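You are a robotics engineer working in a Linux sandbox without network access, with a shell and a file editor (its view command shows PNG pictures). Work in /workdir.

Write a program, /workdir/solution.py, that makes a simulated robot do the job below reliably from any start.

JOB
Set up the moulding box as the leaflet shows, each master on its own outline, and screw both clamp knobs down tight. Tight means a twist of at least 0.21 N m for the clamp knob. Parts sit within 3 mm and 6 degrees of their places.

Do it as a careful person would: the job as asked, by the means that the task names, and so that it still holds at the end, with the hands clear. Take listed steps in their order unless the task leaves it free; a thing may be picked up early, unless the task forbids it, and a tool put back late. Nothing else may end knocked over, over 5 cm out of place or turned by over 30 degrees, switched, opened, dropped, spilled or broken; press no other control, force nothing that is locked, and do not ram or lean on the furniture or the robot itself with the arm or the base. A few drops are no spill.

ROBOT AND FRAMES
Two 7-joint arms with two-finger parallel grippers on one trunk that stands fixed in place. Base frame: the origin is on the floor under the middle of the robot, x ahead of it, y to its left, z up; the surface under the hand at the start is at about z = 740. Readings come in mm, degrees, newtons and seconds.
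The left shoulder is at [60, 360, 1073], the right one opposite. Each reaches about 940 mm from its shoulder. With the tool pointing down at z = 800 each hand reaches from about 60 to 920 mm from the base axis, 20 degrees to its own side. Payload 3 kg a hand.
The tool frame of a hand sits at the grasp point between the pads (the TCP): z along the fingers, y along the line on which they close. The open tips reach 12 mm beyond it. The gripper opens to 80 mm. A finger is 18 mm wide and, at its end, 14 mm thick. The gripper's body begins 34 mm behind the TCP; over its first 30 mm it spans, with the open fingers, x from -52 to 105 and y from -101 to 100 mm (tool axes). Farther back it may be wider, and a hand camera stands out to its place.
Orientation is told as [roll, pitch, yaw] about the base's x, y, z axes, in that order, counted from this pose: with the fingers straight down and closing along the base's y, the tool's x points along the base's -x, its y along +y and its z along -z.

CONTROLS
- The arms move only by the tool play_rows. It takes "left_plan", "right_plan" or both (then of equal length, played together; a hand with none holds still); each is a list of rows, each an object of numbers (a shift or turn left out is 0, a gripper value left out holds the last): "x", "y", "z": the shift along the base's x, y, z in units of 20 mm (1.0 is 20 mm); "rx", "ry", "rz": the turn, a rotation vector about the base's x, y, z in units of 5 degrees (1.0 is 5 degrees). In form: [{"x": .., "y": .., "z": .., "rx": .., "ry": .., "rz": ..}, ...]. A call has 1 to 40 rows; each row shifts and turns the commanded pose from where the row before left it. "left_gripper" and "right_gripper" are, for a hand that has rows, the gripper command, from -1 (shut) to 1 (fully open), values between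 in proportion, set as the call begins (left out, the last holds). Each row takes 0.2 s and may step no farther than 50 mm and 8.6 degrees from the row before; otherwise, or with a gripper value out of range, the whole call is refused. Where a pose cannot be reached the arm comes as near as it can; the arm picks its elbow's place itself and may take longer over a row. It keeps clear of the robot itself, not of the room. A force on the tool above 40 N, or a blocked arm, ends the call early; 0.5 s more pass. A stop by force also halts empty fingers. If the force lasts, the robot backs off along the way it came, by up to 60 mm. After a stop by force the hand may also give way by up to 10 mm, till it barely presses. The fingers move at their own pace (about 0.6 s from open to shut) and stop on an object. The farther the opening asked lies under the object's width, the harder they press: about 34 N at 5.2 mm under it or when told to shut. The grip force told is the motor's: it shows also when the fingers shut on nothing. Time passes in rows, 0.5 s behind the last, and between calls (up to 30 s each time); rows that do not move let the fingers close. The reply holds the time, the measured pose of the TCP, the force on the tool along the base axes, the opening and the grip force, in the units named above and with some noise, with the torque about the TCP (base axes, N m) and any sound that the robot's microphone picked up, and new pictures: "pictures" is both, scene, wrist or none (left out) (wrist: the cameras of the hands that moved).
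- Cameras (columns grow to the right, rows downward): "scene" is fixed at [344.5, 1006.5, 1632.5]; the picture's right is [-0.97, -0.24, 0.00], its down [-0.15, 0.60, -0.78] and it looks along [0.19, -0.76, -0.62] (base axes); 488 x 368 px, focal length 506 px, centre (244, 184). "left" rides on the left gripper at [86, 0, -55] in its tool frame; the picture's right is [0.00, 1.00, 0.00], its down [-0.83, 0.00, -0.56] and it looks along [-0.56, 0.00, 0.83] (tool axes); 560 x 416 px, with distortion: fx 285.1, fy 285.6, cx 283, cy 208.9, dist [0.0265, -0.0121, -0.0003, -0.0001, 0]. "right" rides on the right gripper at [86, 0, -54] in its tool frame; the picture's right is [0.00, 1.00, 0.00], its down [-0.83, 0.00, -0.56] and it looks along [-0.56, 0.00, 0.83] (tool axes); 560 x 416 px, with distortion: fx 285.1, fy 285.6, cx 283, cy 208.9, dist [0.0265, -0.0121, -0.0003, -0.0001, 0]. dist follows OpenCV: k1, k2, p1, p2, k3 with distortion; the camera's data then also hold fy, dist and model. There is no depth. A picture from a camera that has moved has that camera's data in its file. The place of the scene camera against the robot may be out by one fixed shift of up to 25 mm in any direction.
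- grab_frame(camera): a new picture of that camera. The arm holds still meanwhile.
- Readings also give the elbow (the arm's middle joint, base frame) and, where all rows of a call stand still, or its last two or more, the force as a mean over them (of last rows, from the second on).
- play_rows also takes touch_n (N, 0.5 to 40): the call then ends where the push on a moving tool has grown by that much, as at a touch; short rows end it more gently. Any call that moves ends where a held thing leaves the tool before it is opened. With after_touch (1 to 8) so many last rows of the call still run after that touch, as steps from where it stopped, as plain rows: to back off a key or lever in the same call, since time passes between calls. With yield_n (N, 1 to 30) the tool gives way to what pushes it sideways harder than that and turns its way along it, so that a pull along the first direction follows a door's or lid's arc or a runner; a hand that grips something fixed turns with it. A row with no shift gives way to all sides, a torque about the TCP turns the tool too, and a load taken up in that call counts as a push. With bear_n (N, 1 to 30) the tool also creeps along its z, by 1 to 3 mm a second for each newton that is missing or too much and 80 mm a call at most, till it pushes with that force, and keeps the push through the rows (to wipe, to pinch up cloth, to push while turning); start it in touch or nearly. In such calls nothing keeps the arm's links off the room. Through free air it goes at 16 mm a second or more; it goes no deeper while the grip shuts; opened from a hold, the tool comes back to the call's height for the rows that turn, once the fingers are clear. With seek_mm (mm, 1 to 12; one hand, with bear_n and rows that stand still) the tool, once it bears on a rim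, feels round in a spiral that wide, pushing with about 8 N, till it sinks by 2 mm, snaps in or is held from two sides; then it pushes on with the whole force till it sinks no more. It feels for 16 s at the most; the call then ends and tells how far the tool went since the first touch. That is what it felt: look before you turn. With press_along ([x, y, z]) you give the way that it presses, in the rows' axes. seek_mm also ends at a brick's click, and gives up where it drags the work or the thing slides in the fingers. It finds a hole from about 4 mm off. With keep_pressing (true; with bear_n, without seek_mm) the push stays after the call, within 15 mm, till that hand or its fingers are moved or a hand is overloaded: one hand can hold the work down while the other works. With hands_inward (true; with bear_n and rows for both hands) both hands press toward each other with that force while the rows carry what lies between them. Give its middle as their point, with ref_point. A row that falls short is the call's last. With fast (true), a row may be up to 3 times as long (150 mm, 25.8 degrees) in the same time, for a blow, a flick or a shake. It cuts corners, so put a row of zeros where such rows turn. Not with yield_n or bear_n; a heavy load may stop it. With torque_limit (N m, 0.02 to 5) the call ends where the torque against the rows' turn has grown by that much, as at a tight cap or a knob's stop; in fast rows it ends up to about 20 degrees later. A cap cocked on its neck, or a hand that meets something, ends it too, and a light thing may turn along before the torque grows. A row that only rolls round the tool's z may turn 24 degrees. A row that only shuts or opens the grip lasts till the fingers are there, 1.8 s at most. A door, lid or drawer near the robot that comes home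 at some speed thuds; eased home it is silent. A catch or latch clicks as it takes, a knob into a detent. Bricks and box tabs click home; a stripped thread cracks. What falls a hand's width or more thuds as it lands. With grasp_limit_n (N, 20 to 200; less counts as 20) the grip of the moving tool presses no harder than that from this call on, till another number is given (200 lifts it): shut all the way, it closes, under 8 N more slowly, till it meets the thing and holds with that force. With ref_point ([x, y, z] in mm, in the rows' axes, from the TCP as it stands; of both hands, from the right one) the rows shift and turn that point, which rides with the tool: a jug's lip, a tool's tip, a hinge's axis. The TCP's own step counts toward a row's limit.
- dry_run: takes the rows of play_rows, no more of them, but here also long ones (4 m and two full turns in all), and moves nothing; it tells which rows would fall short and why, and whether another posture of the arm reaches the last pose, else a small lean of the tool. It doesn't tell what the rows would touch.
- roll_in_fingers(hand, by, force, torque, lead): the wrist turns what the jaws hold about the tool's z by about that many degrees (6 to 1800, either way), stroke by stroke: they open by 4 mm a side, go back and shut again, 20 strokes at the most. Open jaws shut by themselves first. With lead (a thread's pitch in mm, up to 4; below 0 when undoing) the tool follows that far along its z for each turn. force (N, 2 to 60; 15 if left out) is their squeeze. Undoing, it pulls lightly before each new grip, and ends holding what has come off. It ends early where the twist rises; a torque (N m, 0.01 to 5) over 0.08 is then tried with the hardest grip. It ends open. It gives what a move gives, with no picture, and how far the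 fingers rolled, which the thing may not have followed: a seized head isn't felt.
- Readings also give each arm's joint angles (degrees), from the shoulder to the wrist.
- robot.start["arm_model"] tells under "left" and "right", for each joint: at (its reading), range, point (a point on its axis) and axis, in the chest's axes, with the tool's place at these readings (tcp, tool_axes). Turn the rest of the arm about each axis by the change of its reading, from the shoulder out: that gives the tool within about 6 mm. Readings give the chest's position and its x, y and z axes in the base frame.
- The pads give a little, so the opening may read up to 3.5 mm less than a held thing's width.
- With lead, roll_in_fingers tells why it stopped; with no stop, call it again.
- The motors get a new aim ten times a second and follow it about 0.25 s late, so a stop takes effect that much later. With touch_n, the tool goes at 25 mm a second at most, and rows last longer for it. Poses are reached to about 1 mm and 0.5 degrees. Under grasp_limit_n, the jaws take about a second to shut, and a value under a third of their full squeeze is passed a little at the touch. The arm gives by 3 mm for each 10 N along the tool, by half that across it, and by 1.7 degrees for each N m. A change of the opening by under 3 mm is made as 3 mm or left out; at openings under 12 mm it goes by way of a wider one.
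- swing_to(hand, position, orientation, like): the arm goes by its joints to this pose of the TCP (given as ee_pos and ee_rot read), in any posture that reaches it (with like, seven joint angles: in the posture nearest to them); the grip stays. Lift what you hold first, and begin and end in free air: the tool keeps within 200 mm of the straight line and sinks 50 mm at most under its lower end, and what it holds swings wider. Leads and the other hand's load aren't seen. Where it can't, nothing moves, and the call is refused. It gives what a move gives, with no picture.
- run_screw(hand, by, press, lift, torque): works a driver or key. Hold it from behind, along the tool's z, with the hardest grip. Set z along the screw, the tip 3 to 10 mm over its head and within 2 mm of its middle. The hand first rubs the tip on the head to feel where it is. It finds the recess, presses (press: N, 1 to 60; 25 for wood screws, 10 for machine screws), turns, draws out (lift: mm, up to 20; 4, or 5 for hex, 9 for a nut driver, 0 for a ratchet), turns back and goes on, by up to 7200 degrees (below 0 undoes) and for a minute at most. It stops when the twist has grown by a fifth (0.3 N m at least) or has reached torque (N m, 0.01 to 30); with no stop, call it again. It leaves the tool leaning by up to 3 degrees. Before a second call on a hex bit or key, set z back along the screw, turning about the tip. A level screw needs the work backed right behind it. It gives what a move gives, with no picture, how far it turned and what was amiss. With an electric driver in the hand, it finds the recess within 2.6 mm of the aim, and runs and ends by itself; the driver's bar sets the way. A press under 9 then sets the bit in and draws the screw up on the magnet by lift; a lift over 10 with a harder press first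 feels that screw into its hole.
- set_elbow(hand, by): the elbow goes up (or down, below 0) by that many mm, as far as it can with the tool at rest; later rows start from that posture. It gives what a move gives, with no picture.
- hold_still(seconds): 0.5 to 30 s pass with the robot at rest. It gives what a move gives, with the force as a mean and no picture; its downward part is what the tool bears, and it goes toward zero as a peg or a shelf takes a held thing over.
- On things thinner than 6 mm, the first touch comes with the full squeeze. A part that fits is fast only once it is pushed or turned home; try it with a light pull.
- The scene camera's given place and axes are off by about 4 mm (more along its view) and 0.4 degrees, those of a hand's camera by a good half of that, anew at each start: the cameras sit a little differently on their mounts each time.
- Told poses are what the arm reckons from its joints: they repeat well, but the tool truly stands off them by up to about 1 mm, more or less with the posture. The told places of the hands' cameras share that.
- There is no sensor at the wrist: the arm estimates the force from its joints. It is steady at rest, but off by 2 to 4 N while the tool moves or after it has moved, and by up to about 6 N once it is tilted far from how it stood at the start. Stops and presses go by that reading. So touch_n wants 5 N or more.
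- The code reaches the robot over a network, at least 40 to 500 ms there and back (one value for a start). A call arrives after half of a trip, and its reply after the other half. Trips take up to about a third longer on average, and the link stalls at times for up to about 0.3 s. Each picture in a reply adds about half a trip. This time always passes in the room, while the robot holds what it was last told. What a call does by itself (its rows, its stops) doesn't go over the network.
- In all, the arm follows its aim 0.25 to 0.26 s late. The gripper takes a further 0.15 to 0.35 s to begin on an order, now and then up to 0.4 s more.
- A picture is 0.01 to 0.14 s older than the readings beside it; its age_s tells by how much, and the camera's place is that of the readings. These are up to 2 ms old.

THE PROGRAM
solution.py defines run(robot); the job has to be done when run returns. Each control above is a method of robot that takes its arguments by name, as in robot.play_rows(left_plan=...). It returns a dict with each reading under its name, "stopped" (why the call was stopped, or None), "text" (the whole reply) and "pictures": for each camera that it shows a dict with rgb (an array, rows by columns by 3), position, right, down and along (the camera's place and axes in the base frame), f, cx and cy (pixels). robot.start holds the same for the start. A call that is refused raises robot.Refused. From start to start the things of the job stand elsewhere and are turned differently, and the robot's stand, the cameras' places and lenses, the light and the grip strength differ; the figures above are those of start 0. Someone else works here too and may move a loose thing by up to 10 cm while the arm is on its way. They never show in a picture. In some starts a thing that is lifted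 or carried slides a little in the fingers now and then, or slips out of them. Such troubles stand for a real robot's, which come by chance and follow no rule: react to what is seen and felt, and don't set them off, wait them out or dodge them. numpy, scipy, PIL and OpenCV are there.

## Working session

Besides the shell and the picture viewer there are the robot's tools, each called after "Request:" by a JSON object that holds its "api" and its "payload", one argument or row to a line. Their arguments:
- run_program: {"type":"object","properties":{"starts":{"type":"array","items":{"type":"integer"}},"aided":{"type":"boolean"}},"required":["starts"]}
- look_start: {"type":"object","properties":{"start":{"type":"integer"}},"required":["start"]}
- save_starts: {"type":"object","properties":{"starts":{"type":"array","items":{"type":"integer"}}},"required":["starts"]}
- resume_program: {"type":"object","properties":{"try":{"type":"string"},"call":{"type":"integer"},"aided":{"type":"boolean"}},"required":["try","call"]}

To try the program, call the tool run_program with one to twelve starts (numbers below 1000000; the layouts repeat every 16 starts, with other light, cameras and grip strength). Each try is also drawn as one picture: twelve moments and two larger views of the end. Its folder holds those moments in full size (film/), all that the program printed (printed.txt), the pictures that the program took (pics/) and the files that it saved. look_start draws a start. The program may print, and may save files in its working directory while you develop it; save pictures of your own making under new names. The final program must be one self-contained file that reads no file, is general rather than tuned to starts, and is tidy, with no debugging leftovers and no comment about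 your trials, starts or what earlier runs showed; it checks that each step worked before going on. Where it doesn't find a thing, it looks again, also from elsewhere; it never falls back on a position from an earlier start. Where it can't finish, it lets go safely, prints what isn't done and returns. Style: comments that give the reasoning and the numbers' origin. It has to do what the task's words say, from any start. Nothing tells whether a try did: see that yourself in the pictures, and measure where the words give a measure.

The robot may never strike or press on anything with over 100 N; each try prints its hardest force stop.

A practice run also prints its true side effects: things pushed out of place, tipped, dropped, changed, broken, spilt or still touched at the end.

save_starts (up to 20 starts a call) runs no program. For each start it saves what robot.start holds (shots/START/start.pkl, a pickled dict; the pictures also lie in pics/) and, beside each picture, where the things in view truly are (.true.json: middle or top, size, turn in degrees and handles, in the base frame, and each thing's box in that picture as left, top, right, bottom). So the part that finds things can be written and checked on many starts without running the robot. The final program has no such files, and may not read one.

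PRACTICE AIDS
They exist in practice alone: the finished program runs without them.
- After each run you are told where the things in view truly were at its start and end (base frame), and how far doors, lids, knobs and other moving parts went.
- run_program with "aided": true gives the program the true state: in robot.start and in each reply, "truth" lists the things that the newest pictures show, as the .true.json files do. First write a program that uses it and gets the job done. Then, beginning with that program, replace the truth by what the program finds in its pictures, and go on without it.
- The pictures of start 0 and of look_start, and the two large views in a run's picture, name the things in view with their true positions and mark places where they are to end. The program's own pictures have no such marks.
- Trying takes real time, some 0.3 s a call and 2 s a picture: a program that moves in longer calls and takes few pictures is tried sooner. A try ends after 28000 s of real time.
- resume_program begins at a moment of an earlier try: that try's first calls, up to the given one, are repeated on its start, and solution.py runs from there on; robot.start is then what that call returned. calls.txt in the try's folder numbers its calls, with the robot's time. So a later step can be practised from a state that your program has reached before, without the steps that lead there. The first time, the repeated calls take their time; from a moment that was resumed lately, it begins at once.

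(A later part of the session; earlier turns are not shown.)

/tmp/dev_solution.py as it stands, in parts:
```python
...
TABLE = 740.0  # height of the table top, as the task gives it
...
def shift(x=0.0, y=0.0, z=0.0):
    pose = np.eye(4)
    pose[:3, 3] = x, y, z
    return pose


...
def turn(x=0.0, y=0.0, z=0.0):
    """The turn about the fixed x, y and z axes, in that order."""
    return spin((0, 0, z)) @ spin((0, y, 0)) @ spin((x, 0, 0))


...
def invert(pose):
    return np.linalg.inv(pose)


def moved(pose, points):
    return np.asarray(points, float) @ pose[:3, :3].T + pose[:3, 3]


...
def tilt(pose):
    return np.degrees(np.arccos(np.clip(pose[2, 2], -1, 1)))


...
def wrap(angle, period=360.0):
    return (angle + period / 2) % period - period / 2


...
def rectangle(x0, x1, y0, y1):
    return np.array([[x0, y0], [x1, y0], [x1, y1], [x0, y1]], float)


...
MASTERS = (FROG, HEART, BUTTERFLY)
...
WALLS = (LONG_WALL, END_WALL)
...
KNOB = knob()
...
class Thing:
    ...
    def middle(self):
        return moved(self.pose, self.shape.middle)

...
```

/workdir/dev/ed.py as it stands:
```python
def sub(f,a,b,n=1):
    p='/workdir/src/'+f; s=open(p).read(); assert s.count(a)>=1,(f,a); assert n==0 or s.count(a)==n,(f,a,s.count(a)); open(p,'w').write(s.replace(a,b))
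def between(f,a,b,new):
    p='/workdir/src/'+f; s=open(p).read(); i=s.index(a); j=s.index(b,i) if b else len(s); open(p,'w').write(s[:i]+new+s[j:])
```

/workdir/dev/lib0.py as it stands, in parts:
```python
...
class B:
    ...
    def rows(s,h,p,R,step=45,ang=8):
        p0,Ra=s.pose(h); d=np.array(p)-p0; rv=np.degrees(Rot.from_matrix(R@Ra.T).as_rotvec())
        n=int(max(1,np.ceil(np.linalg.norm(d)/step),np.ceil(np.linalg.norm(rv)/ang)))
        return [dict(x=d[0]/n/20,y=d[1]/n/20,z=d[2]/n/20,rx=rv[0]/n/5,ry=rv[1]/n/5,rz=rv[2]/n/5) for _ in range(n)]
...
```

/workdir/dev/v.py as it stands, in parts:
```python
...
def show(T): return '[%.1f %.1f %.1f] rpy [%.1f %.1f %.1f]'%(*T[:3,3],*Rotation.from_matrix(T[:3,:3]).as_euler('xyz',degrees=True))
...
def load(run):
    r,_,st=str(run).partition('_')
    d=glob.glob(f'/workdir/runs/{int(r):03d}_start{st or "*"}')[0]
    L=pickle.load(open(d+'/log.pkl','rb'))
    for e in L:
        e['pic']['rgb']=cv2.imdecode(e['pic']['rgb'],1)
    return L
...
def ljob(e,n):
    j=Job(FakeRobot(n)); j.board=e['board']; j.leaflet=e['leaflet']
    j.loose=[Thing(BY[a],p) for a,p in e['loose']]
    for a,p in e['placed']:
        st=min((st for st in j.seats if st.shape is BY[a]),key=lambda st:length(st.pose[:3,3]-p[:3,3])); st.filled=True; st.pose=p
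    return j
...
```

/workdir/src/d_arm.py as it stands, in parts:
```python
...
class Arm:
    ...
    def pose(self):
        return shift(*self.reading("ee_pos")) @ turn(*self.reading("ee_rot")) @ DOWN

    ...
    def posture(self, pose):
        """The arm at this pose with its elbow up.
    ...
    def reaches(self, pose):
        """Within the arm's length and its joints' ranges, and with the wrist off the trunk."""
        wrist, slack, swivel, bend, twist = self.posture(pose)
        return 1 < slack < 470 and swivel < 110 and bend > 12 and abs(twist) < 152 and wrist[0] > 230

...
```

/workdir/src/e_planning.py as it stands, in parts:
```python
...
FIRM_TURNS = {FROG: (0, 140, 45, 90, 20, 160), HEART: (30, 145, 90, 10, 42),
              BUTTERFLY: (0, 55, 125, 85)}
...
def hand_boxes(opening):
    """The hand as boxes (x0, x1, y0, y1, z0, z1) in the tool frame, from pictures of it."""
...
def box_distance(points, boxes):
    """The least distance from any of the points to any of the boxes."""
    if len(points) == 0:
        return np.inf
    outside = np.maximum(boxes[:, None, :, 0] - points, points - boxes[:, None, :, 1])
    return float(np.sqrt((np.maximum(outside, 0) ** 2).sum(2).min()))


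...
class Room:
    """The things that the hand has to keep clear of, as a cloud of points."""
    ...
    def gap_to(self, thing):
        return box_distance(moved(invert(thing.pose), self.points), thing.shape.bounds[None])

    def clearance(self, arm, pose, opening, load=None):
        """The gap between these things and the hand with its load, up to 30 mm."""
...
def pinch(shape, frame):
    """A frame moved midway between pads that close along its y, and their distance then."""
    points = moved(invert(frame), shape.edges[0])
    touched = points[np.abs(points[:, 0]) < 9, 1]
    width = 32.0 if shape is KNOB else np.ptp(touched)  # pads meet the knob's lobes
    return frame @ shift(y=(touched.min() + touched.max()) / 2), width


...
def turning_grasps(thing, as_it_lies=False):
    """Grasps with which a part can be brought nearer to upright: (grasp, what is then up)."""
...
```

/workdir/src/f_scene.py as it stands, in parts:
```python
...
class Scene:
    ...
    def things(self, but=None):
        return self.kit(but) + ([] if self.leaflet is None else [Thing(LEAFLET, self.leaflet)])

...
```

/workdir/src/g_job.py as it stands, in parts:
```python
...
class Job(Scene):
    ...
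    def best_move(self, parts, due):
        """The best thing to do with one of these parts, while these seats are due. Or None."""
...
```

```bash
cd /workdir; for s in 292; do echo "=== $s"; grep -v -E "^\s+\[pic|  found |calibrate|firm|slid|   board|^     \[|placed" runs/021_start$s/log.txt | awk '/SABOTAGE \(.strap/{p=1} p' | cut -c1-150 | head -40; done; for s in 288 292 294 297; do grep -B4 -A3 swing_to runs/021_start$s/replies.txt | sed -E 's/\| \w+_(ft_torque|ft_force|mean force|grasp_force|width): [^|]*//g' | cut -c1-260 | tail -8; echo; done; grep -v -E "^\s+\[pic|  found |calibrate|firm|slid|   board|^     \[|placed" runs/021_start297/log.txt | grep -E "Trouble|SABO|examined|moved"
```

```text
=== 292
SABOTAGE ('strap', 'tumble')
Trouble: the clamp strap slipped out of the fingers.
  guess clamp strap [615. 263. 753.] tilt 90 [  0.95   0.95 674.84]
  examined clamp strap [614.6 263.4 753. ] tilt 90 123 [  0.94   0.94 821.65] support 0.0
take clamp strap left cost 2.7 lean 0 [ 1.4 -1.1 -0. ] [ 0.  -0.  -0.5] [  0.89   0.89 379.73]
  width 25.4 for 26.0 27.1 [ 0.2 -0.1  0.3]
   stopped [ 0.2   0.24 -0.11] high -0.2
  detour clamp strap inf direct inf
Trouble: no hand can get at the clamp strap.
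  guess clamp strap [614. 263. 754.] tilt 90 [  0.89   0.89 641.04]
  examined clamp strap [614.5 263.5 753. ] tilt 90 123 [  0.95   0.95 826.31] support 0.0
  detour clamp strap inf direct inf
Trouble: no hand can get at the clamp strap.
  guess clamp strap [614. 263. 754.] tilt 92 [  0.86   0.86 626.86]
  examined clamp strap [614.4 263.6 753. ] tilt 90 122 [  0.94   0.94 821.19] support 0.0
  detour clamp strap inf direct inf
Trouble: no hand can get at the clamp strap.
Not done: one clamp strap is not in place.
Not done: one clamp knob is not in place.
Not done: one clamp knob is not in place.
real 969 cpu 150
#67 swing_to {'hand': 'right', 'position': [380.0, -600.0, 1030.0], 'orientation': [0, 0, 0], 'like': [143, 23, -160, 149, 0, 54, -37]}
    t: 154.7 | right_ee_pos: [379.7, -600.0, 1030.0] | right_ee_rot: [0.2, 0.0, 0.0] | right_joint angles: [120.6, 24.6, -158.0, 148.7, 11.2, 55.0, -45.7]
#68 play_rows {'right_plan': 1}
    t: 155.8 | right_ee_pos: [379.8, -600.0, 1030.1] | right_ee_rot: [-0.3, -0.1, 0.0] | right_joint angles: [120.5, 24.9, -157.8, 149.0, 11.0, 54.6, -45.5] | right joints allow a turn about the tool's z of: [200.0, -160.0]
#69 swing_to {'hand': 'right', 'position': [380.0, -600.0, 1030.0], 'orientation': [0, 0, 0], 'like': [-0.8, -10.5, 4.8, 136.7, 1.1, 53.8, 3.2]}
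    t: 161.1 | right_ee_pos: [379.9, -600.1, 1030.0] | right_ee_rot: [-0.2, 0.2, 0.0] | right_joint angles: [-14.3, -24.7, -22.0, 148.7, -11.3, 54.9, -27.9]
#70 set_elbow {'hand': 'right', 'by': 300}
    t: 162.1 | right_ee_pos: [379.9, -600.1, 1030.0] | right_ee_rot: [-0.2, 0.2, 0.0] | right_joint angles: [-14.3, -24.6, -22.0, 148.7, -11.3, 54.9, -27.9] | right hand out of reach, approached as far as the arm can: row 1

#309 play_rows {'left_plan': 1, 'left_gripper': 1.0}
    t: 670.0 | left_ee_pos: [553.2, 212.3, 969.7] | left_ee_rot: [0.2, 0.1, 65.3] | left_joint angles: [-82.8, -15.1, 98.4, 131.3, 20.2, 48.5, 67.4] | left joints allow a turn about the tool's z of: [280.0, -70.0]
#310 play_rows {'left_plan': 15}
    t: 673.6 | left_ee_pos: [380.5, 599.6, 1030.4] | left_ee_rot: [-0.2, -0.1, -0.2] | left_joint angles: [-57.3, -24.3, 20.1, 148.7, 10.2, 54.8, -45.0] | left joints allow a turn about the tool's z of: [220.0, -200.0]
#311 swing_to {'hand': 'left', 'position': [380.0, 600.0, 1030.0], 'orientation': [0, 0, 0], 'like': [4.7, 2.5, 1.1, 126.2, 0.0, 51.3, 5.8]}
    t: 675.9 | left_ee_pos: [380.5, 599.3, 1030.4] | left_ee_rot: [0.1, 0.0, 0.2] | left_joint angles: [-5.4, -26.5, -30.5, 148.5, -16.0, 55.8, -23.9]
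#312 set_elbow {'hand': 'left', 'by': 300}
    t: 677.0 | left_ee_pos: [380.4, 599.3, 1030.4] | left_ee_rot: [0.0, 0.0, 0.2] | left_joint angles: [-14.5, -24.7, -21.8, 148.7, -11.0, 54.8, -27.9] | left hand out of reach, approached as far as the arm can: row 1

    t: 598.1 | left_ee_pos: [479.0, 140.3, 934.9] | left_ee_rot: [0.1, -0.4, 50.4] | left_joint angles: [-61.8, -28.5, 90.2, 139.3, 39.4, 48.0, 50.1] | left joints allow a turn about the tool's z of: [280.0, -80.0]
#267 grab_frame {'camera': 'left'}
#268 play_rows {'left_plan': 16}
    t: 609.0 | left_ee_pos: [378.4, 599.5, 1030.2] | left_ee_rot: [-0.5, 0.4, -0.6] | left_joint angles: [-59.5, -24.5, 22.0, 148.5, 11.0, 55.5, -46.3] | left joints allow a turn about the tool's z of: [220.0, -200.0]
#269 swing_to {'hand': 'left', 'position': [380.0, 600.0, 1030.0], 'orientation': [0, 0, 0], 'like': [3.2, 0.3, 0.0, 118.7, 0.0, 61.0, 3.1]}
    t: 611.4 | left_ee_pos: [379.9, 599.9, 1029.9] | left_ee_rot: [0.0, 0.0, 0.0] | left_joint angles: [-5.3, -26.5, -30.8, 148.5, -16.0, 55.8, -24.2]
#270 set_elbow {'hand': 'left', 'by': 300}
    t: 612.6 | left_ee_pos: [380.0, 599.6, 1029.9] | left_ee_rot: [0.0, 0.0, 0.0] | left_joint angles: [-18.1, -24.1, -18.4, 148.8, -9.1, 54.5, -29.7] | left hand out of reach, approached as far as the arm can: row 1

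    t: 830.9 | right_ee_pos: [500.3, -158.8, 969.1] | right_ee_rot: [0.0, 0.0, -58.0] | right_joint angles: [118.0, 29.0, -95.1, 135.9, 37.0, 53.3, 55.8] | right joints allow a turn about the tool's z of: [80.0, -280.0]
#366 grab_frame {'camera': 'right'}
#367 play_rows {'right_plan': 16}
    t: 835.0 | right_ee_pos: [380.6, -601.2, 1030.2] | right_ee_rot: [0.0, -0.1, 0.1] | right_joint angles: [103.9, 28.6, -142.1, 148.1, 20.7, 56.9, -53.4] | right joints allow a turn about the tool's z of: [200.0, -160.0]
#368 swing_to {'hand': 'right', 'position': [380.0, -600.0, 1030.0], 'orientation': [0, 0, 0], 'like': [31.6, 11.7, 5.3, 110.3, -1.3, 58.1, 37.5]}
    t: 839.6 | right_ee_pos: [380.2, -599.8, 1029.4] | right_ee_rot: [0.2, 0.0, 0.2] | right_joint angles: [5.5, -29.9, -41.1, 148.0, -22.6, 57.7, -19.2]
#369 set_elbow {'hand': 'right', 'by': 300}
    t: 841.0 | right_ee_pos: [380.1, -599.5, 1029.6] | right_ee_rot: [0.2, 0.1, 0.3] | right_joint angles: [-15.8, -24.3, -20.6, 148.7, -10.0, 54.8, -29.2] | right hand out of reach, approached as far as the arm can: row 1

SABOTAGE ('frog', 'tumble')
Trouble: the frog master slipped out of the fingers.
  examined frog master [629.9 -50.7 748.8] tilt 180 -68 [  0.84   0.82 753.14] support 0.0
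Trouble: the butterfly master is no longer where it was.
  examined butterfly master [842.1 -39.7 749.3] tilt 0 92 [  0.71   0.71 868.2 ] support 0.0
  examined frog master [533.7 -74.8 748.9] tilt 0 -87 [  0.35   0.3  825.82] support 0.0
Trouble: the frog master did not stay where it was set down.
  examined frog master [533.3 -76.8 758.4] tilt 91 -120 [  0.85   0.8  705.79] support 0.1
  examined frog master [538.5 -32.1 748.8] tilt 0 -27 [  0.87   0.85 880.66] support 0.0
Trouble: the clamp strap slipped out of the fingers.
  examined clamp strap [522.  380.4 745. ] tilt 0 -162 [  0.98   0.98 960.76] support 0.0
SABOTAGE ('knob', 'tumble')
Trouble: the clamp knob slipped out of the fingers.
  examined clamp knob [ 534.9 -213.4  748.5] tilt 0 88 [  0.88   0.87 658.3 ] support 0.0
```

```bash
cd /workdir/dev; export OMP_NUM_THREADS=1
cat > e3.py <<'E'
from ed import *
between('e_planning.py','''        frames, yaws = [], FIRM''','''    return [pinch(shape, frame) for frame in frames]''','''        yaws = FIRM_TURNS.get(shape, range(0, 180, 15))
        if 30 < tilt(thing.pose) < 150:  # on its edge, just one line across its outline is level
            level = np.degrees(np.arctan2(thing.pose[2, 1], thing.pose[2, 0]))
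            yaws = [level, *(yaw for yaw in FIRM_TURNS.get(shape, ())
                             if 5 < abs(wrap(yaw - level, 180)) < 25)]
        frames = [turn(z=yaw) @ shift(z=z) for yaw in yaws
                  for z in ((8, 13) if shape is KNOB else (4, 8, 12))]
    if as_it_lies and shape not in WALLS:  # by its faces it can be carried, though not laid flat
        frames.append(turn(x=90, z=FIRM_TURNS.get(shape, [0])[0]))
''')
between('e_planning.py','''            x, _, z = moved(invert(pose), anchor)''','''                cost += (abs(lean)''','''            x, _, z = moved(invert(pose), anchor)
            if not (abs(x) < 7.5 and z < 10):
                continue
            # Pads that end short of a rounded part's widest place slide off it.
            skin = moved(invert(pose), thing.shape.skin)
            across = skin[(np.abs(skin[:, 0]) < 9) & (skin[:, 2] < 9), 1]
            full = thing.shape not in MASTERS or np.ptp(across) > width - 0.5
            if full and box_distance(skin, hand_boxes(opening + 8)) > 2:
''')
E
python3 e3.py; cd ..; ./build.sh dev/tail.py; cd dev
cat > t59.py <<'E'
# offline: plans for the tumbled parts at the end of these runs
from v import *
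import io,contextlib
for run in sys.argv[1:]:
    L=load(run); n=int(run.split('_')[1])
    es=[e for e in L if any(30<tilt(p) for a,p in e['loose'])]
    e=es[-1]; j=ljob(e,n%16); j.table=rectangle(380,1014,-470,620)
    for a in j.arms:
        a.link.readings[a.hand+'_ee_pos']=a.home[:3,3]; a.link.readings[a.hand+'_ee_rot']=[0,0,0]
    for w in j.loose:
        if 30<tilt(w.pose):
            t0=time.time()
            with contextlib.redirect_stdout(io.StringIO()): m=j.best_move([w],[s for s in j.seats if s.shape is w.shape and not s.filled])
            d='none'
            if m:
                at=w.pose@m.plan.grasp.pose
                d='cost %.1f closing tilt %.0f lean %.0f->%.0f width %.1f tcp z %.1f goal %s tilt %.0f'%(m.plan.cost,np.degrees(np.arcsin(at[2,1])),180-tilt(at),180-tilt(m.plan.goal@m.plan.grasp.pose),m.plan.grasp.width,at[2,3]-TABLE,m.plan.goal[:3,3].round(),tilt(m.plan.goal))
            print(run,w.shape.name,w.middle.round(),d,'cpu %.0f'%(time.time()-t0),flush=True)
            if not m:
                print('  leaflet',show(j.leaflet),'part in leaflet frame',moved(invert(j.leaflet),w.middle).round(), 'gap',Room(j.things(but=w)).gap_to(w))
                room=Room(j.things(but=w)); rows=[]
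                for g,up in turning_grasps(w,True):
                    at=w.pose@g.pose
                    for a in j.arms:
                        rows.append((round(min(room.clearance(a,shift(z=h)@at,g.width+12) for h in (0,20,55,90)),1),bool(a.reaches(at)),a.hand,round(g.width),round(180-tilt(at)),round(a.posture(at).slack)))
                print('  ',len(rows),sorted([r for r in rows if r[1]])[-4:],sorted(rows)[-3:])
E
python3 t59.py 21_289 21_291 21_292 20_275 20_280 20_281
```

```text
21_289 butterfly master [ 871. -172.  749.] none cpu 3
  leaflet [805.6 63.1 740.0] rpy [-0.0 -0.0 -81.0] part in leaflet frame [242.  28.   9.] gap 10.330187539273673
   1216 [(0.0, True, 'right', 44, 50, 31), (0.0, True, 'right', 44, 50, 34), (0.0, True, 'right', 44, 55, 32), (0.0, True, 'right', 44, 55, 35)] [(19.4, False, 'right', 29, 55, -53), (24.7, False, 'left', 29, 55, -320), (24.7, False, 'right', 29, 55, -54)]
21_291 heart master [624.  -2. 755.] cost 18.5 closing tilt 0 lean 0->0 width 18.5 tcp z 19.0 goal [ 612. -165.  756.] tilt 90 cpu 11
21_292 clamp strap [614. 264. 753.] cost 18.4 closing tilt 0 lean 15->15 width 10.0 tcp z 16.8 goal [495. 100. 753.] tilt 90 cpu 9
20_275 heart master [610. -70. 755.] cost 26.8 closing tilt -0 lean 30->50 width 39.6 tcp z 18.9 goal [ 647. -113.  743.] tilt 10 cpu 5
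20_280 butterfly master [529. -87. 754.] cost 21.3 closing tilt -0 lean 30->50 width 44.0 tcp z 18.3 goal [499. -47. 743.] tilt 10 cpu 4
20_281 heart master [867. 243. 757.] cost 18.1 closing tilt 0 lean 15->15 width 18.5 tcp z 17.1 goal [531. -59. 755.] tilt 90 cpu 7
20_281 butterfly master [868.  16. 755.] none cpu 1
  leaflet [903.6 111.0 740.0] rpy [-0.0 0.0 -94.6] part in leaflet frame [ 98. -27.  15.] gap 4.423482716937289
   280 [(np.float64(-7.8), True, 'left', 18, 50, 5), (np.float64(-3.0), True, 'left', 18, 50, 8), (np.float64(-1.7), True, 'left', 18, 55, 5)] [(1.5, False, 'right', 18, 45, -66), (3.0, False, 'right', 18, 55, -68), (4.0, False, 'right', 18, 50, -67)]
```

Request:
{"api": "run_program", "payload": {
  "starts": [303,304,305,306,307,308,309,310,311,312,314,315],
  "aided": true
}}

```text
start 303: the program ran to its end; ended at 1024 s after 308 calls; force stops 0; side effects: none; picture: runs/022_start303/film.png
truly, at the start (base frame, mm): moulding board middle [656.0, 121.0, 782.0], turned -8.0 degrees; frog master middle [638.0, -170.0, 749.0], turned -86.0 degrees; heart master middle [902.0, -231.0, 749.0], turned -79.0 degrees; butterfly master middle [800.0, -36.0, 749.0], turned 44.0 degrees; long wall middle [657.0, 412.0, 762.0], turned -100.0 degrees; end wall middle [547.0, 289.0, 762.0], turned -81.0 degrees; clamp strap middle [479.0, 317.0, 745.0], turned -54.0 degrees; long wall middle [725.0, 419.0, 762.0], turned -99.0 degrees; end wall middle [600.0, 315.0, 762.0], turned -99.0 degrees; clamp strap middle [746.0, -223.0, 745.0], turned -69.0 degrees; clamp knob middle [651.0, -102.0, 748.0], turned 85.0 degrees; clamp knob middle [708.0, -14.0, 748.0], turned -105.0 degrees; leaflet middle [978.0, 162.0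, 873.0], turned -88.0 degrees
truly, at the end (base frame, mm): moulding board middle [652.0, 122.0, 782.0], turned -8.0 degrees; frog master middle [599.0, 130.0, 768.0], turned -8.0 degrees; heart master middle [652.0, 119.0, 768.0], turned -10.0 degrees; butterfly master middle [706.0, 112.0, 768.0], turned -10.0 degrees; long wall middle [647.0, 83.0, 776.0], turned -8.0 degrees; end wall middle [740.0, 109.0, 776.0], turned -98.0 degrees; clamp strap middle [766.0, 105.0, 803.0], turned -9.0 degrees; long wall middle [658.0, 160.0, 776.0], turned -8.0 degrees; end wall middle [565.0, 134.0, 776.0], turned -98.0 degrees; clamp strap middle [538.0, 139.0, 803.0], turned 172.0 degrees; clamp knob middle [769.0, 105.0, 816.0], turned 150.0 degrees; clamp knob middle [535.0, 139.0, 816.0], turned -32.0 degrees; chubby brush middle [508.0, -640.0, 746.0], turned -87.0 degrees; chubby brush middle [556.0, -640.0, 746.0], turned -92.0 degrees; case lid middle [698.0, -610.0, 770.0], turned -90.0 degrees
undone 0 troubles 1

start 304: the program ran to its end; ended at 1061 s after 319 calls; force stops 0; side effects: none; picture: runs/022_start304/film.png
truly, at the start (base frame, mm): moulding board middle [611.0, 3.0, 782.0], turned -99.0 degrees; frog master middle [647.0, -378.0, 749.0], turned -129.0 degrees; heart master middle [888.0, -273.0, 749.0], turned 2.0 degrees; butterfly master middle [518.0, -271.0, 749.0], turned -138.0 degrees; long wall middle [798.0, 220.0, 762.0], turned -95.0 degrees; end wall middle [655.0, 270.0, 762.0], turned -88.0 degrees; clamp strap middle [478.0, 99.0, 745.0], turned -102.0 degrees; long wall middle [724.0, 320.0, 762.0], turned -94.0 degrees; end wall middle [517.0, 281.0, 762.0], turned -110.0 degrees; clamp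 strap middle [717.0, -219.0, 745.0], turned -159.0 degrees; clamp knob middle [794.0, -170.0, 748.0], turned 156.0 degrees; clamp knob middle [928.0, -202.0, 748.0], turned 2.0 degrees
truly, at the end (base frame, mm): moulding board middle [608.0, 3.0, 782.0], turned -97.0 degrees; frog master middle [616.0, 56.0, 768.0], turned -97.0 degrees; heart master middle [605.0, 4.0, 768.0], turned -98.0 degrees; butterfly master middle [600.0, -51.0, 768.0], turned -98.0 degrees; long wall middle [647.0, -2.0, 776.0], turned -97.0 degrees; end wall middle [620.0, 90.0, 776.0], turned -7.0 degrees; clamp strap middle [623.0, 118.0, 803.0], turned 83.0 degrees; long wall middle [570.0, 8.0, 776.0], turned -97.0 degrees; end wall middle [597.0, -84.0, 776.0], turned -7.0 degrees; clamp strap middle [593.0, -112.0, 803.0], turned -97.0 degrees; clamp knob middle [593.0, -114.0, 816.0], turned -173.0 degrees; clamp knob middle [623.0, 120.0, 816.0], turned 45.0 degrees; chubby brush middle [508.0, -690.0, 746.0], turned -87.0 degrees; chubby brush middle [556.0, -690.0, 746.0], turned -92.0 degrees; paint pack middle [588.0, 730.0, 748.0], turned -85.0 degrees; case lid middle [698.0, -660.0, 770.0], turned -90.0 degrees
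undone 0 troubles 0

start 305: the program ran to its end; ended at 949 s after 289 calls; force stops 0; side effects: none; picture: runs/022_start305/film.png
truly, at the start (base frame, mm): moulding board middle [653.0, 40.0, 782.0], turned -93.0 degrees; frog master middle [669.0, -237.0, 749.0], turned -36.0 degrees; heart master middle [512.0, -212.0, 749.0], turned -4.0 degrees; butterfly master middle [830.0, -203.0, 749.0], turned 126.0 degrees; long wall middle [625.0, 382.0, 762.0], turned -76.0 degrees; end wall middle [488.0, 381.0, 762.0], turned -69.0 degrees; clamp strap middle [501.0, 128.0, 745.0], turned 110.0 degrees; long wall middle [723.0, 343.0, 762.0], turned -88.0 degrees; end wall middle [571.0, 361.0, 762.0], turned -91.0 degrees; clamp strap middle [523.0, 261.0, 745.0], turned 101.0 degrees; clamp knob middle [490.0, -40.0, 748.0], turned -152.0 degrees; clamp knob middle [508.0, -290.0, 748.0], turned -102.0 degrees; leaflet middle [895.0, 78.0, 873.0], turned -81.0 degrees
truly, at the end (base frame, mm): moulding board middle [650.0, 38.0, 782.0], turned -93.0 degrees; frog master middle [654.0, 92.0, 768.0], turned -93.0 degrees; heart master middle [647.0, 39.0, 768.0], turned -94.0 degrees; butterfly master middle [646.0, -16.0, 768.0], turned -93.0 degrees; long wall middle [689.0, 36.0, 776.0], turned -93.0 degrees; end wall middle [655.0, 126.0, 776.0], turned -3.0 degrees; clamp strap middle [657.0, 154.0, 803.0], turned 87.0 degrees; long wall middle [611.0, 40.0, 776.0], turned -93.0 degrees; end wall middle [645.0, -50.0, 776.0], turned -3.0 degrees; clamp strap middle [644.0, -77.0, 803.0], turned -93.0 degrees; clamp knob middle [656.0, 156.0, 816.0], turned 129.0 degrees; clamp knob middle [644.0, -80.0, 816.0], turned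 -173.0 degrees; chubby brush middle [458.0, -640.0, 746.0], turned -87.0 degrees; chubby brush middle [506.0, -640.0, 746.0], turned -92.0 degrees; paint pack middle [538.0, 780.0, 748.0], turned -85.0 degrees; case lid middle [648.0, -610.0, 770.0], turned -90.0 degrees
undone 0 troubles 1

start 306: the program ran to its end; ended at 882 s after 253 calls; force stops 0; side effects: none; picture: runs/022_start306/film.png
truly, at the start (base frame, mm): moulding board middle [698.0, 80.0, 782.0], turned -90.0 degrees; frog master middle [597.0, -130.0, 749.0], turned 74.0 degrees; heart master middle [809.0, 87.0, 749.0], turned 179.0 degrees; butterfly master middle [542.0, 47.0, 749.0], turned -38.0 degrees; long wall middle [652.0, 409.0, 762.0], turned -93.0 degrees; end wall middle [479.0, 377.0, 762.0], turned -90.0 degrees; clamp strap middle [505.0, 172.0, 745.0], turned -144.0 degrees; long wall middle [708.0, 423.0, 762.0], turned -92.0 degrees; end wall middle [581.0, 282.0, 762.0], turned -110.0 degrees; clamp strap middle [549.0, -303.0, 745.0], turned -115.0 degrees; clamp knob middle [544.0, -45.0, 748.0], turned 28.0 degrees; clamp knob middle [822.0, -105.0, 748.0], turned 55.0 degrees; leaflet middle [978.0, 151.0, 873.0], turned -86.0 degrees
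truly, at the end (base frame, mm): moulding board middle [695.0, 79.0, 782.0], turned -90.0 degrees; frog master middle [697.0, 134.0, 768.0], turned -92.0 degrees; heart master middle [692.0, 80.0, 768.0], turned -91.0 degrees; butterfly master middle [694.0, 26.0, 768.0], turned -90.0 degrees; long wall middle [656.0, 80.0, 776.0], turned -90.0 degrees; end wall middle [695.0, -9.0, 776.0], turned 0.0 degrees; clamp strap middle [696.0, 195.0, 803.0], turned 90.0 degrees; long wall middle [734.0, 79.0, 776.0], turned -90.0 degrees; end wall middle [696.0, 168.0, 776.0], turned 0.0 degrees; clamp strap middle [694.0, -36.0, 803.0], turned -90.0 degrees; clamp knob middle [696.0, 197.0, 816.0], turned -55.0 degrees; clamp knob middle [694.0, -39.0, 816.0], turned -47.0 degrees; chubby brush middle [508.0, -640.0, 746.0], turned -87.0 degrees; chubby brush middle [556.0, -640.0, 746.0], turned -92.0 degrees; paint pack middle [588.0, 780.0, 748.0], turned -85.0 degrees; case lid middle [698.0, -610.0, 770.0], turned -90.0 degrees
undone 0 troubles 0

start 307: the program ran to its end; ended at 928 s after 253 calls; force stops 0; side effects: none; picture: runs/022_start307/film.png
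truly, at the start (base frame, mm): moulding board middle [635.0, 177.0, 782.0], turned -117.0 degrees; frog master middle [624.0, -75.0, 749.0], turned 31.0 degrees; heart master middle [552.0, -135.0, 749.0], turned -178.0 degrees; butterfly master middle [424.0, 262.0, 749.0], turned -147.0 degrees; long wall middle [624.0, 534.0, 762.0], turned -85.0 degrees; end wall middle [481.0, 508.0, 762.0], turned -72.0 degrees; clamp strap middle [445.0, 353.0, 745.0], turned 63.0 degrees; long wall middle [689.0, 533.0, 762.0], turned -91.0 degrees; end wall middle [576.0, 516.0, 762.0], turned -80.0 degrees; clamp strap middle [459.0, -131.0, 745.0], turned -88.0 degrees; clamp knob middle [771.0, -140.0, 748.0], turned -151.0 degrees; clamp knob middle [521.0, -69.0, 748.0], turned -81.0 degrees
truly, at the end (base frame, mm): moulding board middle [633.0, 177.0, 782.0], turned -117.0 degrees; frog master middle [658.0, 224.0, 768.0], turned -117.0 degrees; heart master middle [631.0, 178.0, 768.0], turned -118.0 degrees; butterfly master middle [606.0, 129.0, 768.0], turned -119.0 degrees; long wall middle [668.0, 159.0, 776.0], turned -117.0 degrees; end wall middle [593.0, 99.0, 776.0], turned -27.0 degrees; clamp strap middle [686.0, 279.0, 803.0], turned 63.0 degrees; long wall middle [598.0, 195.0, 776.0], turned -117.0 degrees; end wall middle [673.0, 255.0, 776.0], turned -27.0 degrees; clamp strap middle [580.0, 74.0, 803.0], turned -117.0 degrees; clamp knob middle [578.0, 72.0, 816.0], turned -139.0 degrees; clamp knob middle [687.0, 281.0, 816.0], turned -139.0 degrees; chubby brush middle [458.0, -540.0, 746.0], turned -87.0 degrees; chubby brush middle [506.0, -540.0, 746.0], turned -92.0 degrees; case lid middle [648.0, -510.0, 770.0], turned -90.0 degrees
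undone 0 troubles 0

start 308: the program ran to its end; ended at 951 s after 276 calls; force stops 0; side effects: none; picture: runs/022_start308/film.png
truly, at the start (base frame, mm): moulding board middle [722.0, 141.0, 782.0], turned -86.0 degrees; frog master middle [627.0, -197.0, 749.0], turned 49.0 degrees; heart master middle [752.0, -157.0, 749.0], turned -128.0 degrees; butterfly master middle [793.0, -261.0, 749.0], turned 34.0 degrees; long wall middle [689.0, 432.0, 762.0], turned -91.0 degrees; end wall middle [541.0, 456.0, 762.0], turned -102.0 degrees; clamp strap middle [514.0, 84.0, 745.0], turned 145.0 degrees; long wall middle [798.0, 467.0, 762.0], turned -111.0 degrees; end wall middle [586.0, 435.0, 762.0], turned -95.0 degrees; clamp strap middle [576.0, 274.0, 745.0], turned 159.0 degrees; clamp knob middle [804.0, -92.0, 748.0], turned 8.0 degrees; clamp knob middle [541.0, -48.0, 748.0], turned 152.0 degrees
truly, at the end (base frame, mm): moulding board middle [719.0, 143.0, 782.0], turned -87.0 degrees; frog master middle [717.0, 196.0, 768.0], turned -87.0 degrees; heart master middle [717.0, 143.0, 768.0], turned -86.0 degrees; butterfly master middle [721.0, 89.0, 768.0], turned -86.0 degrees; long wall middle [680.0, 140.0, 776.0], turned -87.0 degrees; end wall middle [724.0, 55.0, 776.0], turned 3.0 degrees; clamp strap middle [726.0, 28.0, 803.0], turned -87.0 degrees; long wall middle [758.0, 145.0, 776.0], turned 93.0 degrees; end wall middle [714.0, 231.0, 776.0], turned 3.0 degrees; clamp strap middle [712.0, 258.0, 803.0], turned 94.0 degrees; clamp knob middle [726.0, 25.0, 816.0], turned 10.0 degrees; clamp knob middle [712.0, 261.0, 816.0], turned 134.0 degrees; chubby brush middle [508.0, -590.0, 746.0], turned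 -87.0 degrees; chubby brush middle [556.0, -590.0, 746.0], turned -92.0 degrees; case lid middle [698.0, -560.0, 770.0], turned -90.0 degrees
undone 0 troubles 0

start 309: the program ran to its end; ended at 909 s after 266 calls; force stops 0; side effects: none; picture: runs/022_start309/film.png
truly, at the start (base frame, mm): moulding board middle [737.0, 46.0, 782.0], turned 88.0 degrees; frog master middle [566.0, -296.0, 749.0], turned 23.0 degrees; heart master middle [551.0, -210.0, 749.0], turned -34.0 degrees; butterfly master middle [848.0, -202.0, 749.0], turned 113.0 degrees; long wall middle [690.0, 428.0, 762.0], turned -78.0 degrees; end wall middle [556.0, 387.0, 762.0], turned -115.0 degrees; clamp strap middle [590.0, -124.0, 745.0], turned 46.0 degrees; long wall middle [799.0, 407.0, 762.0], turned -127.0 degrees; end wall middle [636.0, 350.0, 762.0], turned -89.0 degrees; clamp strap middle [578.0, -24.0, 745.0], turned 151.0 degrees; clamp knob middle [549.0, 75.0, 748.0], turned -165.0 degrees; clamp knob middle [650.0, -309.0, 748.0], turned -64.0 degrees; case lid middle [698.0, -610.0, 770.0], turned -90.0 degrees; chubby brush middle [556.0, -640.0, 746.0], turned -92.0 degrees; chubby brush middle [508.0, -640.0, 746.0], turned -87.0 degrees
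truly, at the end (base frame, mm): moulding board middle [736.0, 45.0, 782.0], turned 88.0 degrees; frog master middle [734.0, -9.0, 768.0], turned 89.0 degrees; heart master middle [739.0, 45.0, 768.0], turned 88.0 degrees; butterfly master middle [739.0, 99.0, 768.0], turned 86.0 degrees; long wall middle [775.0, 44.0, 776.0], turned -92.0 degrees; end wall middle [734.0, -43.0, 776.0], turned 178.0 degrees; clamp strap middle [740.0, 161.0, 803.0], turned 88.0 degrees; long wall middle [697.0, 47.0, 776.0], turned 88.0 degrees; end wall middle [739.0, 133.0, 776.0], turned -2.0 degrees; clamp strap middle [733.0, -70.0, 803.0], turned -92.0 degrees; clamp knob middle [740.0, 163.0, 816.0], turned 68.0 degrees; clamp knob middle [732.0, -72.0, 816.0], turned -79.0 degrees; chubby brush middle [508.0, -640.0, 746.0], turned -87.0 degrees; chubby brush middle [556.0, -640.0, 746.0], turned -92.0 degrees; case lid middle [698.0, -610.0, 770.0], turned -90.0 degrees
undone 0 troubles 0

start 310: the program ran to its end; ended at 963 s after 275 calls; force stops 0; side effects: none; picture: runs/022_start310/film.png
truly, at the start (base frame, mm): moulding board middle [688.0, 110.0, 782.0], turned -86.0 degrees; frog master middle [515.0, -279.0, 749.0], turned 169.0 degrees; heart master middle [468.0, -100.0, 749.0], turned 78.0 degrees; butterfly master middle [650.0, -123.0, 749.0], turned -66.0 degrees; long wall middle [645.0, 428.0, 762.0], turned -79.0 degrees; end wall middle [469.0, 357.0, 762.0], turned -73.0 degrees; clamp strap middle [561.0, -143.0, 745.0], turned 17.0 degrees; long wall middle [744.0, 450.0, 762.0], turned -89.0 degrees; end wall middle [587.0, 359.0, 762.0], turned -104.0 degrees; clamp strap middle [529.0, 41.0, 745.0], turned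 144.0 degrees; clamp knob middle [726.0, -192.0, 748.0], turned 56.0 degrees; clamp knob middle [630.0, -251.0, 748.0], turned 168.0 degrees; leaflet middle [893.0, 132.0, 873.0], turned -88.0 degrees; case lid middle [648.0, -560.0, 770.0], turned -90.0 degrees
truly, at the end (base frame, mm): moulding board middle [683.0, 107.0, 782.0], turned -88.0 degrees; frog master middle [682.0, 161.0, 768.0], turned -88.0 degrees; heart master middle [680.0, 107.0, 768.0], turned -88.0 degrees; butterfly master middle [684.0, 52.0, 768.0], turned -87.0 degrees; long wall middle [644.0, 106.0, 776.0], turned -88.0 degrees; end wall middle [687.0, 20.0, 776.0], turned 2.0 degrees; clamp strap middle [688.0, -9.0, 803.0], turned -87.0 degrees; long wall middle [722.0, 109.0, 776.0], turned -88.0 degrees; end wall middle [679.0, 195.0, 776.0], turned 2.0 degrees; clamp strap middle [679.0, 223.0, 803.0], turned 93.0 degrees; clamp knob middle [678.0, 225.0, 816.0], turned 69.0 degrees; clamp knob middle [687.0, -11.0, 816.0], turned -110.0 degrees; chubby brush middle [458.0, -590.0, 746.0], turned -87.0 degrees; chubby brush middle [506.0, -590.0, 746.0], turned -92.0 degrees; case lid middle [648.0, -560.0, 770.0], turned -90.0 degrees; paint pack middle [538.0, 830.0, 748.0], turned -85.0 degrees
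undone 0 troubles 0

start 311: the program ran to its end; ended at 1041 s after 292 calls; force stops 0; side effects: none; picture: runs/022_start311/film.png
truly, at the start (base frame, mm): moulding board middle [659.0, 49.0, 782.0], turned -93.0 degrees; frog master middle [511.0, -187.0, 749.0], turned 48.0 degrees; heart master middle [595.0, -202.0, 749.0], turned 104.0 degrees; butterfly master middle [717.0, -340.0, 749.0], turned 36.0 degrees; long wall middle [696.0, 365.0, 762.0], turned -95.0 degrees; end wall middle [519.0, 210.0, 762.0], turned -81.0 degrees; clamp strap middle [563.0, 440.0, 745.0], turned 30.0 degrees; long wall middle [792.0, 318.0, 762.0], turned -85.0 degrees; end wall middle [631.0, 322.0, 762.0], turned -95.0 degrees; clamp strap middle [723.0, -245.0, 745.0], turned 44.0 degrees; clamp knob middle [518.0, -328.0, 748.0], turned 94.0 degrees; clamp knob middle [778.0, -27.0, 748.0], turned 177.0 degrees
truly, at the end (base frame, mm): moulding board middle [657.0, 49.0, 782.0], turned -94.0 degrees; frog master middle [661.0, 102.0, 768.0], turned -94.0 degrees; heart master middle [654.0, 49.0, 768.0], turned -95.0 degrees; butterfly master middle [653.0, -5.0, 768.0], turned -93.0 degrees; long wall middle [619.0, 51.0, 776.0], turned -94.0 degrees; end wall middle [663.0, 136.0, 776.0], turned -4.0 degrees; clamp strap middle [650.0, -67.0, 803.0], turned -93.0 degrees; long wall middle [696.0, 46.0, 776.0], turned -93.0 degrees; end wall middle [652.0, -39.0, 776.0], turned -4.0 degrees; clamp strap middle [664.0, 164.0, 803.0], turned 86.0 degrees; clamp knob middle [664.0, 166.0, 816.0], turned -5.0 degrees; clamp knob middle [650.0, -69.0, 816.0], turned 64.0 degrees; chubby brush middle [508.0, -690.0, 746.0], turned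 -87.0 degrees; chubby brush middle [556.0, -690.0, 746.0], turned -92.0 degrees; paint pack middle [588.0, 730.0, 748.0], turned -85.0 degrees; case lid middle [698.0, -660.0, 770.0], turned -90.0 degrees
truly, parts that move: pink kit box right front ear turns from 90 (shut) to 0 (open) degrees: -0 at the start, -0 to -0 on the way, -0 at the end
undone 0 troubles 1

start 312: the program ran to its end; ended at 954 s after 266 calls; force stops 0; side effects: none; picture: runs/022_start312/film.png
truly, at the start (base frame, mm): moulding board middle [714.0, -28.0, 782.0], turned -94.0 degrees; frog master middle [561.0, -55.0, 749.0], turned 63.0 degrees; heart master middle [712.0, -360.0, 749.0], turned -80.0 degrees; butterfly master middle [742.0, -263.0, 749.0], turned -144.0 degrees; long wall middle [673.0, 303.0, 762.0], turned -101.0 degrees; end wall middle [499.0, 281.0, 762.0], turned -87.0 degrees; clamp strap middle [580.0, 107.0, 745.0], turned -87.0 degrees; long wall middle [792.0, 254.0, 762.0], turned -107.0 degrees; end wall middle [602.0, 313.0, 762.0], turned -94.0 degrees; clamp strap middle [556.0, 175.0, 745.0], turned -1.0 degrees; clamp knob middle [571.0, -264.0, 748.0], turned -12.0 degrees; clamp knob middle [629.0, -259.0, 748.0], turned -133.0 degrees
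truly, at the end (base frame, mm): moulding board middle [706.0, -27.0, 782.0], turned -91.0 degrees; frog master middle [708.0, 27.0, 768.0], turned -92.0 degrees; heart master middle [704.0, -27.0, 768.0], turned -92.0 degrees; butterfly master middle [704.0, -81.0, 768.0], turned -92.0 degrees; long wall middle [667.0, -26.0, 776.0], turned -91.0 degrees; end wall middle [708.0, 61.0, 776.0], turned -2.0 degrees; clamp strap middle [703.0, -143.0, 803.0], turned -91.0 degrees; long wall middle [745.0, -28.0, 776.0], turned -91.0 degrees; end wall middle [704.0, -115.0, 776.0], turned -1.0 degrees; clamp strap middle [709.0, 88.0, 803.0], turned 89.0 degrees; clamp knob middle [703.0, -145.0, 816.0], turned 67.0 degrees; clamp knob middle [709.0, 91.0, 816.0], turned -111.0 degrees; chubby brush middle [508.0, -740.0, 746.0], turned -87.0 degrees; chubby brush middle [556.0, -740.0, 746.0], turned -92.0 degrees; case lid middle [698.0, -710.0, 770.0], turned -90.0 degrees
undone 0 troubles 0

start 314: the program ran to its end; ended at 1044 s after 303 calls; force stops 0; side effects: none; picture: runs/022_start314/film.png
truly, at the start (base frame, mm): moulding board middle [792.0, -112.0, 782.0], turned 93.0 degrees; frog master middle [658.0, -323.0, 749.0], turned 10.0 degrees; heart master middle [534.0, -429.0, 749.0], turned -20.0 degrees; butterfly master middle [923.0, -336.0, 749.0], turned 144.0 degrees; long wall middle [709.0, 291.0, 762.0], turned -89.0 degrees; end wall middle [542.0, 181.0, 762.0], turned -93.0 degrees; clamp strap middle [562.0, -167.0, 745.0], turned 20.0 degrees; long wall middle [756.0, 235.0, 762.0], turned -94.0 degrees; end wall middle [634.0, 245.0, 762.0], turned -110.0 degrees; clamp strap middle [628.0, 1.0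, 745.0], turned -177.0 degrees; clamp knob middle [633.0, -409.0, 748.0], turned -107.0 degrees; clamp knob middle [676.0, -241.0, 748.0], turned -175.0 degrees
truly, at the end (base frame, mm): moulding board middle [790.0, -112.0, 782.0], turned 94.0 degrees; frog master middle [793.0, -166.0, 768.0], turned 95.0 degrees; heart master middle [793.0, -112.0, 768.0], turned 94.0 degrees; butterfly master middle [788.0, -58.0, 768.0], turned 94.0 degrees; long wall middle [752.0, -114.0, 776.0], turned -86.0 degrees; end wall middle [797.0, -200.0, 776.0], turned -176.0 degrees; clamp strap middle [798.0, -227.0, 803.0], turned -87.0 degrees; long wall middle [829.0, -109.0, 776.0], turned -86.0 degrees; end wall middle [785.0, -24.0, 776.0], turned 4.0 degrees; clamp strap middle [783.0, 3.0, 803.0], turned 94.0 degrees; clamp knob middle [798.0, -229.0, 816.0], turned -108.0 degrees; clamp knob middle [783.0, 6.0, 816.0], turned -165.0 degrees; chubby brush middle [558.0, -740.0, 746.0], turned -87.0 degrees; chubby brush middle [606.0, -740.0, 746.0], turned -92.0 degrees
truly, parts that move: pink kit box right front ear turns from 90 (shut) to 0 (open) degrees: -0 at the start, -0 to -0 on the way, -0 at the end
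undone 0 troubles 0

start 315: the program ran to its end; ended at 1083 s after 311 calls; force stops 0; side effects: none; picture: runs/022_start315/film.png
truly, at the start (base frame, mm): moulding board middle [764.0, 178.0, 782.0], turned -90.0 degrees; frog master middle [754.0, -150.0, 749.0], turned 81.0 degrees; heart master middle [638.0, 222.0, 749.0], turned 82.0 degrees; butterfly master middle [687.0, -205.0, 749.0], turned -47.0 degrees; long wall middle [750.0, 487.0, 762.0], turned -101.0 degrees; end wall middle [616.0, 462.0, 762.0], turned -88.0 degrees; clamp strap middle [643.0, 357.0, 745.0], turned 92.0 degrees; long wall middle [844.0, 519.0, 762.0], turned -71.0 degrees; end wall middle [557.0, 462.0, 762.0], turned -78.0 degrees; clamp strap middle [745.0, -41.0, 745.0], turned 103.0 degrees; clamp knob middle [617.0, -155.0, 748.0], turned -176.0 degrees; clamp knob middle [812.0, -85.0, 748.0], turned 123.0 degrees
truly, at the end (base frame, mm): moulding board middle [762.0, 178.0, 782.0], turned -90.0 degrees; frog master middle [764.0, 231.0, 768.0], turned -90.0 degrees; heart master middle [760.0, 179.0, 768.0], turned -89.0 degrees; butterfly master middle [761.0, 124.0, 768.0], turned -92.0 degrees; long wall middle [724.0, 178.0, 776.0], turned -90.0 degrees; end wall middle [763.0, 90.0, 776.0], turned 0.0 degrees; clamp strap middle [763.0, 62.0, 803.0], turned -89.0 degrees; long wall middle [801.0, 178.0, 776.0], turned -90.0 degrees; end wall middle [762.0, 266.0, 776.0], turned 0.0 degrees; clamp strap middle [762.0, 293.0, 803.0], turned 90.0 degrees; clamp knob middle [762.0, 296.0, 816.0], turned -170.0 degrees; clamp knob middle [763.0, 60.0, 816.0], turned 67.0 degrees; chubby brush middle [558.0, -540.0, 746.0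], turned -87.0 degrees; chubby brush middle [606.0, -540.0, 746.0], turned -92.0 degrees
undone 0 troubles 1
```

```bash
cd /workdir/dev; export OMP_NUM_THREADS=1; python3 fin.py 022; python3 ev.py 022; cd ..; grep -B3 -A8 "no longer" runs/021_start297/log.txt | cut -c1-150
```

```text
frog master 12 mean [ 0.2 -0.   0.2 -0.1  0. ] sd [0.6 0.6 0.  0.8 0. ] max [1.  1.  0.2 2.  0. ]
heart master 12 mean [ 0.1  0.  -0.2 -0.5  0. ] sd [0.5 0.5 0.  0.9 0. ] max [0.8 0.7 0.2 2.  0. ]
butterfly master 12 mean [-0.2  0.1 -0.2 -0.6  0. ] sd [0.5 0.6 0.  1.2 0. ] max [1.4 1.2 0.2 2.  0. ]
long wall 24 mean [ 0.1 -0.1  0.   0.   0. ] sd [0.5 0.4 0.  0.2 0. ] max [1. 1. 0. 1. 0.]
end wall 24 mean [ 0.   0.5  0.  -0.   0. ] sd [0.7 0.4 0.  0.2 0. ] max [1.3 1.4 0.  1.  0. ]
clamp strap 24 mean [-0.4 -0.2  0.   0.1  0. ] sd [0.5 0.8 0.  0.5 0. ] max [1.1 1.1 0.  1.  0. ]
clamp knob 24 mean [ -0.   -0.1  -8.  -15.7   0. ] sd [ 0.4  0.8  0.  14.3  0. ] max [ 0.9  1.3  8.  29.   0. ]
022_start303 set down; the clamp knob is no longer where it was
022_start304 set down x2
022_start305 the heart master slipped out of the fingers
022_start306 
022_start307 
022_start308 set down
022_start309 
022_start310 slid end wall; set down
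022_start311 the end wall slipped out of the fingers; MOVED clamp knob 2mm 8deg
022_start312 
022_start314 set down x2
022_start315 set down; the long wall slipped out of the fingers; set down
   placed heart master [0.92 1.01 0.95] [ 0.3 -0.3  0.4] [  0.9    0.9  381.75]
      [pic 21 #82 t=179]
take butterfly master right cost 19.8 lean 30 [1. 2. 0.] [-0.  -0.   2.5] [  0.54   0.54 367.32]
Trouble: the butterfly master is no longer where it was.
      [pic 22 #86 t=186]
      [pic 23 #89 t=191]
      [pic 24 #91 t=194]
  guess butterfly master [843. -40. 749.] tilt 2 [  0.8    0.79 609.26]
      [pic 25 #95 t=204]
      [pic 26 #97 t=206]
      [pic 27 #99 t=209]
     [842.1 -39.7 749.3] tilt 0 [  0.71   0.71 868.7 ] 0.71
```

```bash
cd /workdir; grep -H "^take" runs/0{16,17,19,20,21,22}*/log.txt | sed -E 's/runs\///; s/\/log.txt:take//' | awk '{n=NF; gsub(/[\[\]]/," "); m=split($0,a," "); print a[m-2], a[m-1], a[m], $1, $2, $3, $4, $7,$8}' | sort -n | awk '$1<0.68' | head -50; cat dev/t12.py | head -30
```

```text
0.01 0. 388.46 021_start288 butterfly master right lean 0
0.05 0. 323.45 019_start263 clamp knob right lean 3
0.05 0. 335.63 020_start280 butterfly master right lean 55
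0.07 0. 366.68 019_start266 heart master right lean 0
0.08 0. 305.48 022_start303 clamp knob right lean 0
0.12 0. 403. 021_start292 butterfly master right lean 30
0.29 0.14 284.35 020_start285 heart master right lean 45
0.54 0.54 367.32 021_start297 butterfly master right lean 30
0.56 0.56 365.77 017_start250 butterfly master right lean 30
0.56 0.56 373.66 021_start297 butterfly master right lean 30
0.59 0.59 352.59 020_start277 butterfly master right lean 30
0.61 0.54 373.56 017_start256 butterfly master right lean 0
0.62 0.61 387.1 017_start248 clamp strap left lean 0
0.62 0.62 338.59 021_start296 frog master left lean 0
0.62 0.62 387.56 020_start277 butterfly master right lean 20
0.64 0.58 351.67 017_start256 frog master right lean 0
0.64 0.64 340.85 019_start265 butterfly master right lean 25
0.65 0.64 378.56 022_start309 butterfly master right lean 20
0.66 0.66 335.27 017_start249 butterfly master right lean 25
0.66 0.66 366.66 019_start261 butterfly master right lean 20
0.67 0.58 310.97 017_start256 heart master right lean 20
0.67 0.67 232.72 020_start278 frog master left lean 0
0.67 0.67 321.8 020_start277 frog master right lean 0
# overlay sheet: t12.py all|load|none RUN:idx,idx RUN:idx ...
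from v import *
import sys
ims=[]
for a in sys.argv[2:]:
  run,ids=a.split(':'); L=load(run)
  for i in map(int,ids.split(',')):
    e=L[i]; v=lview(e)
    items=[(BY[e['load'][0]],e['tool']@e['load'][1])] if e['load'] and sys.argv[1]!='none' else []
    if sys.argv[1]=='all' and e['board'] is not None: items+=[(BY[a],p) for a,p in e['loose']]+[(BOARD,e['board']),(POSTS,e['board'])]+[(BY[a],e['board']@p) for a,p in e['placed']]
    im=draw(v,items); cv2.putText(im,run+':'+str(i),(5,20),0,.7,(255,0,255),2); ims.append(im)
sheet(ims,3,'/tmp/a.png')
```

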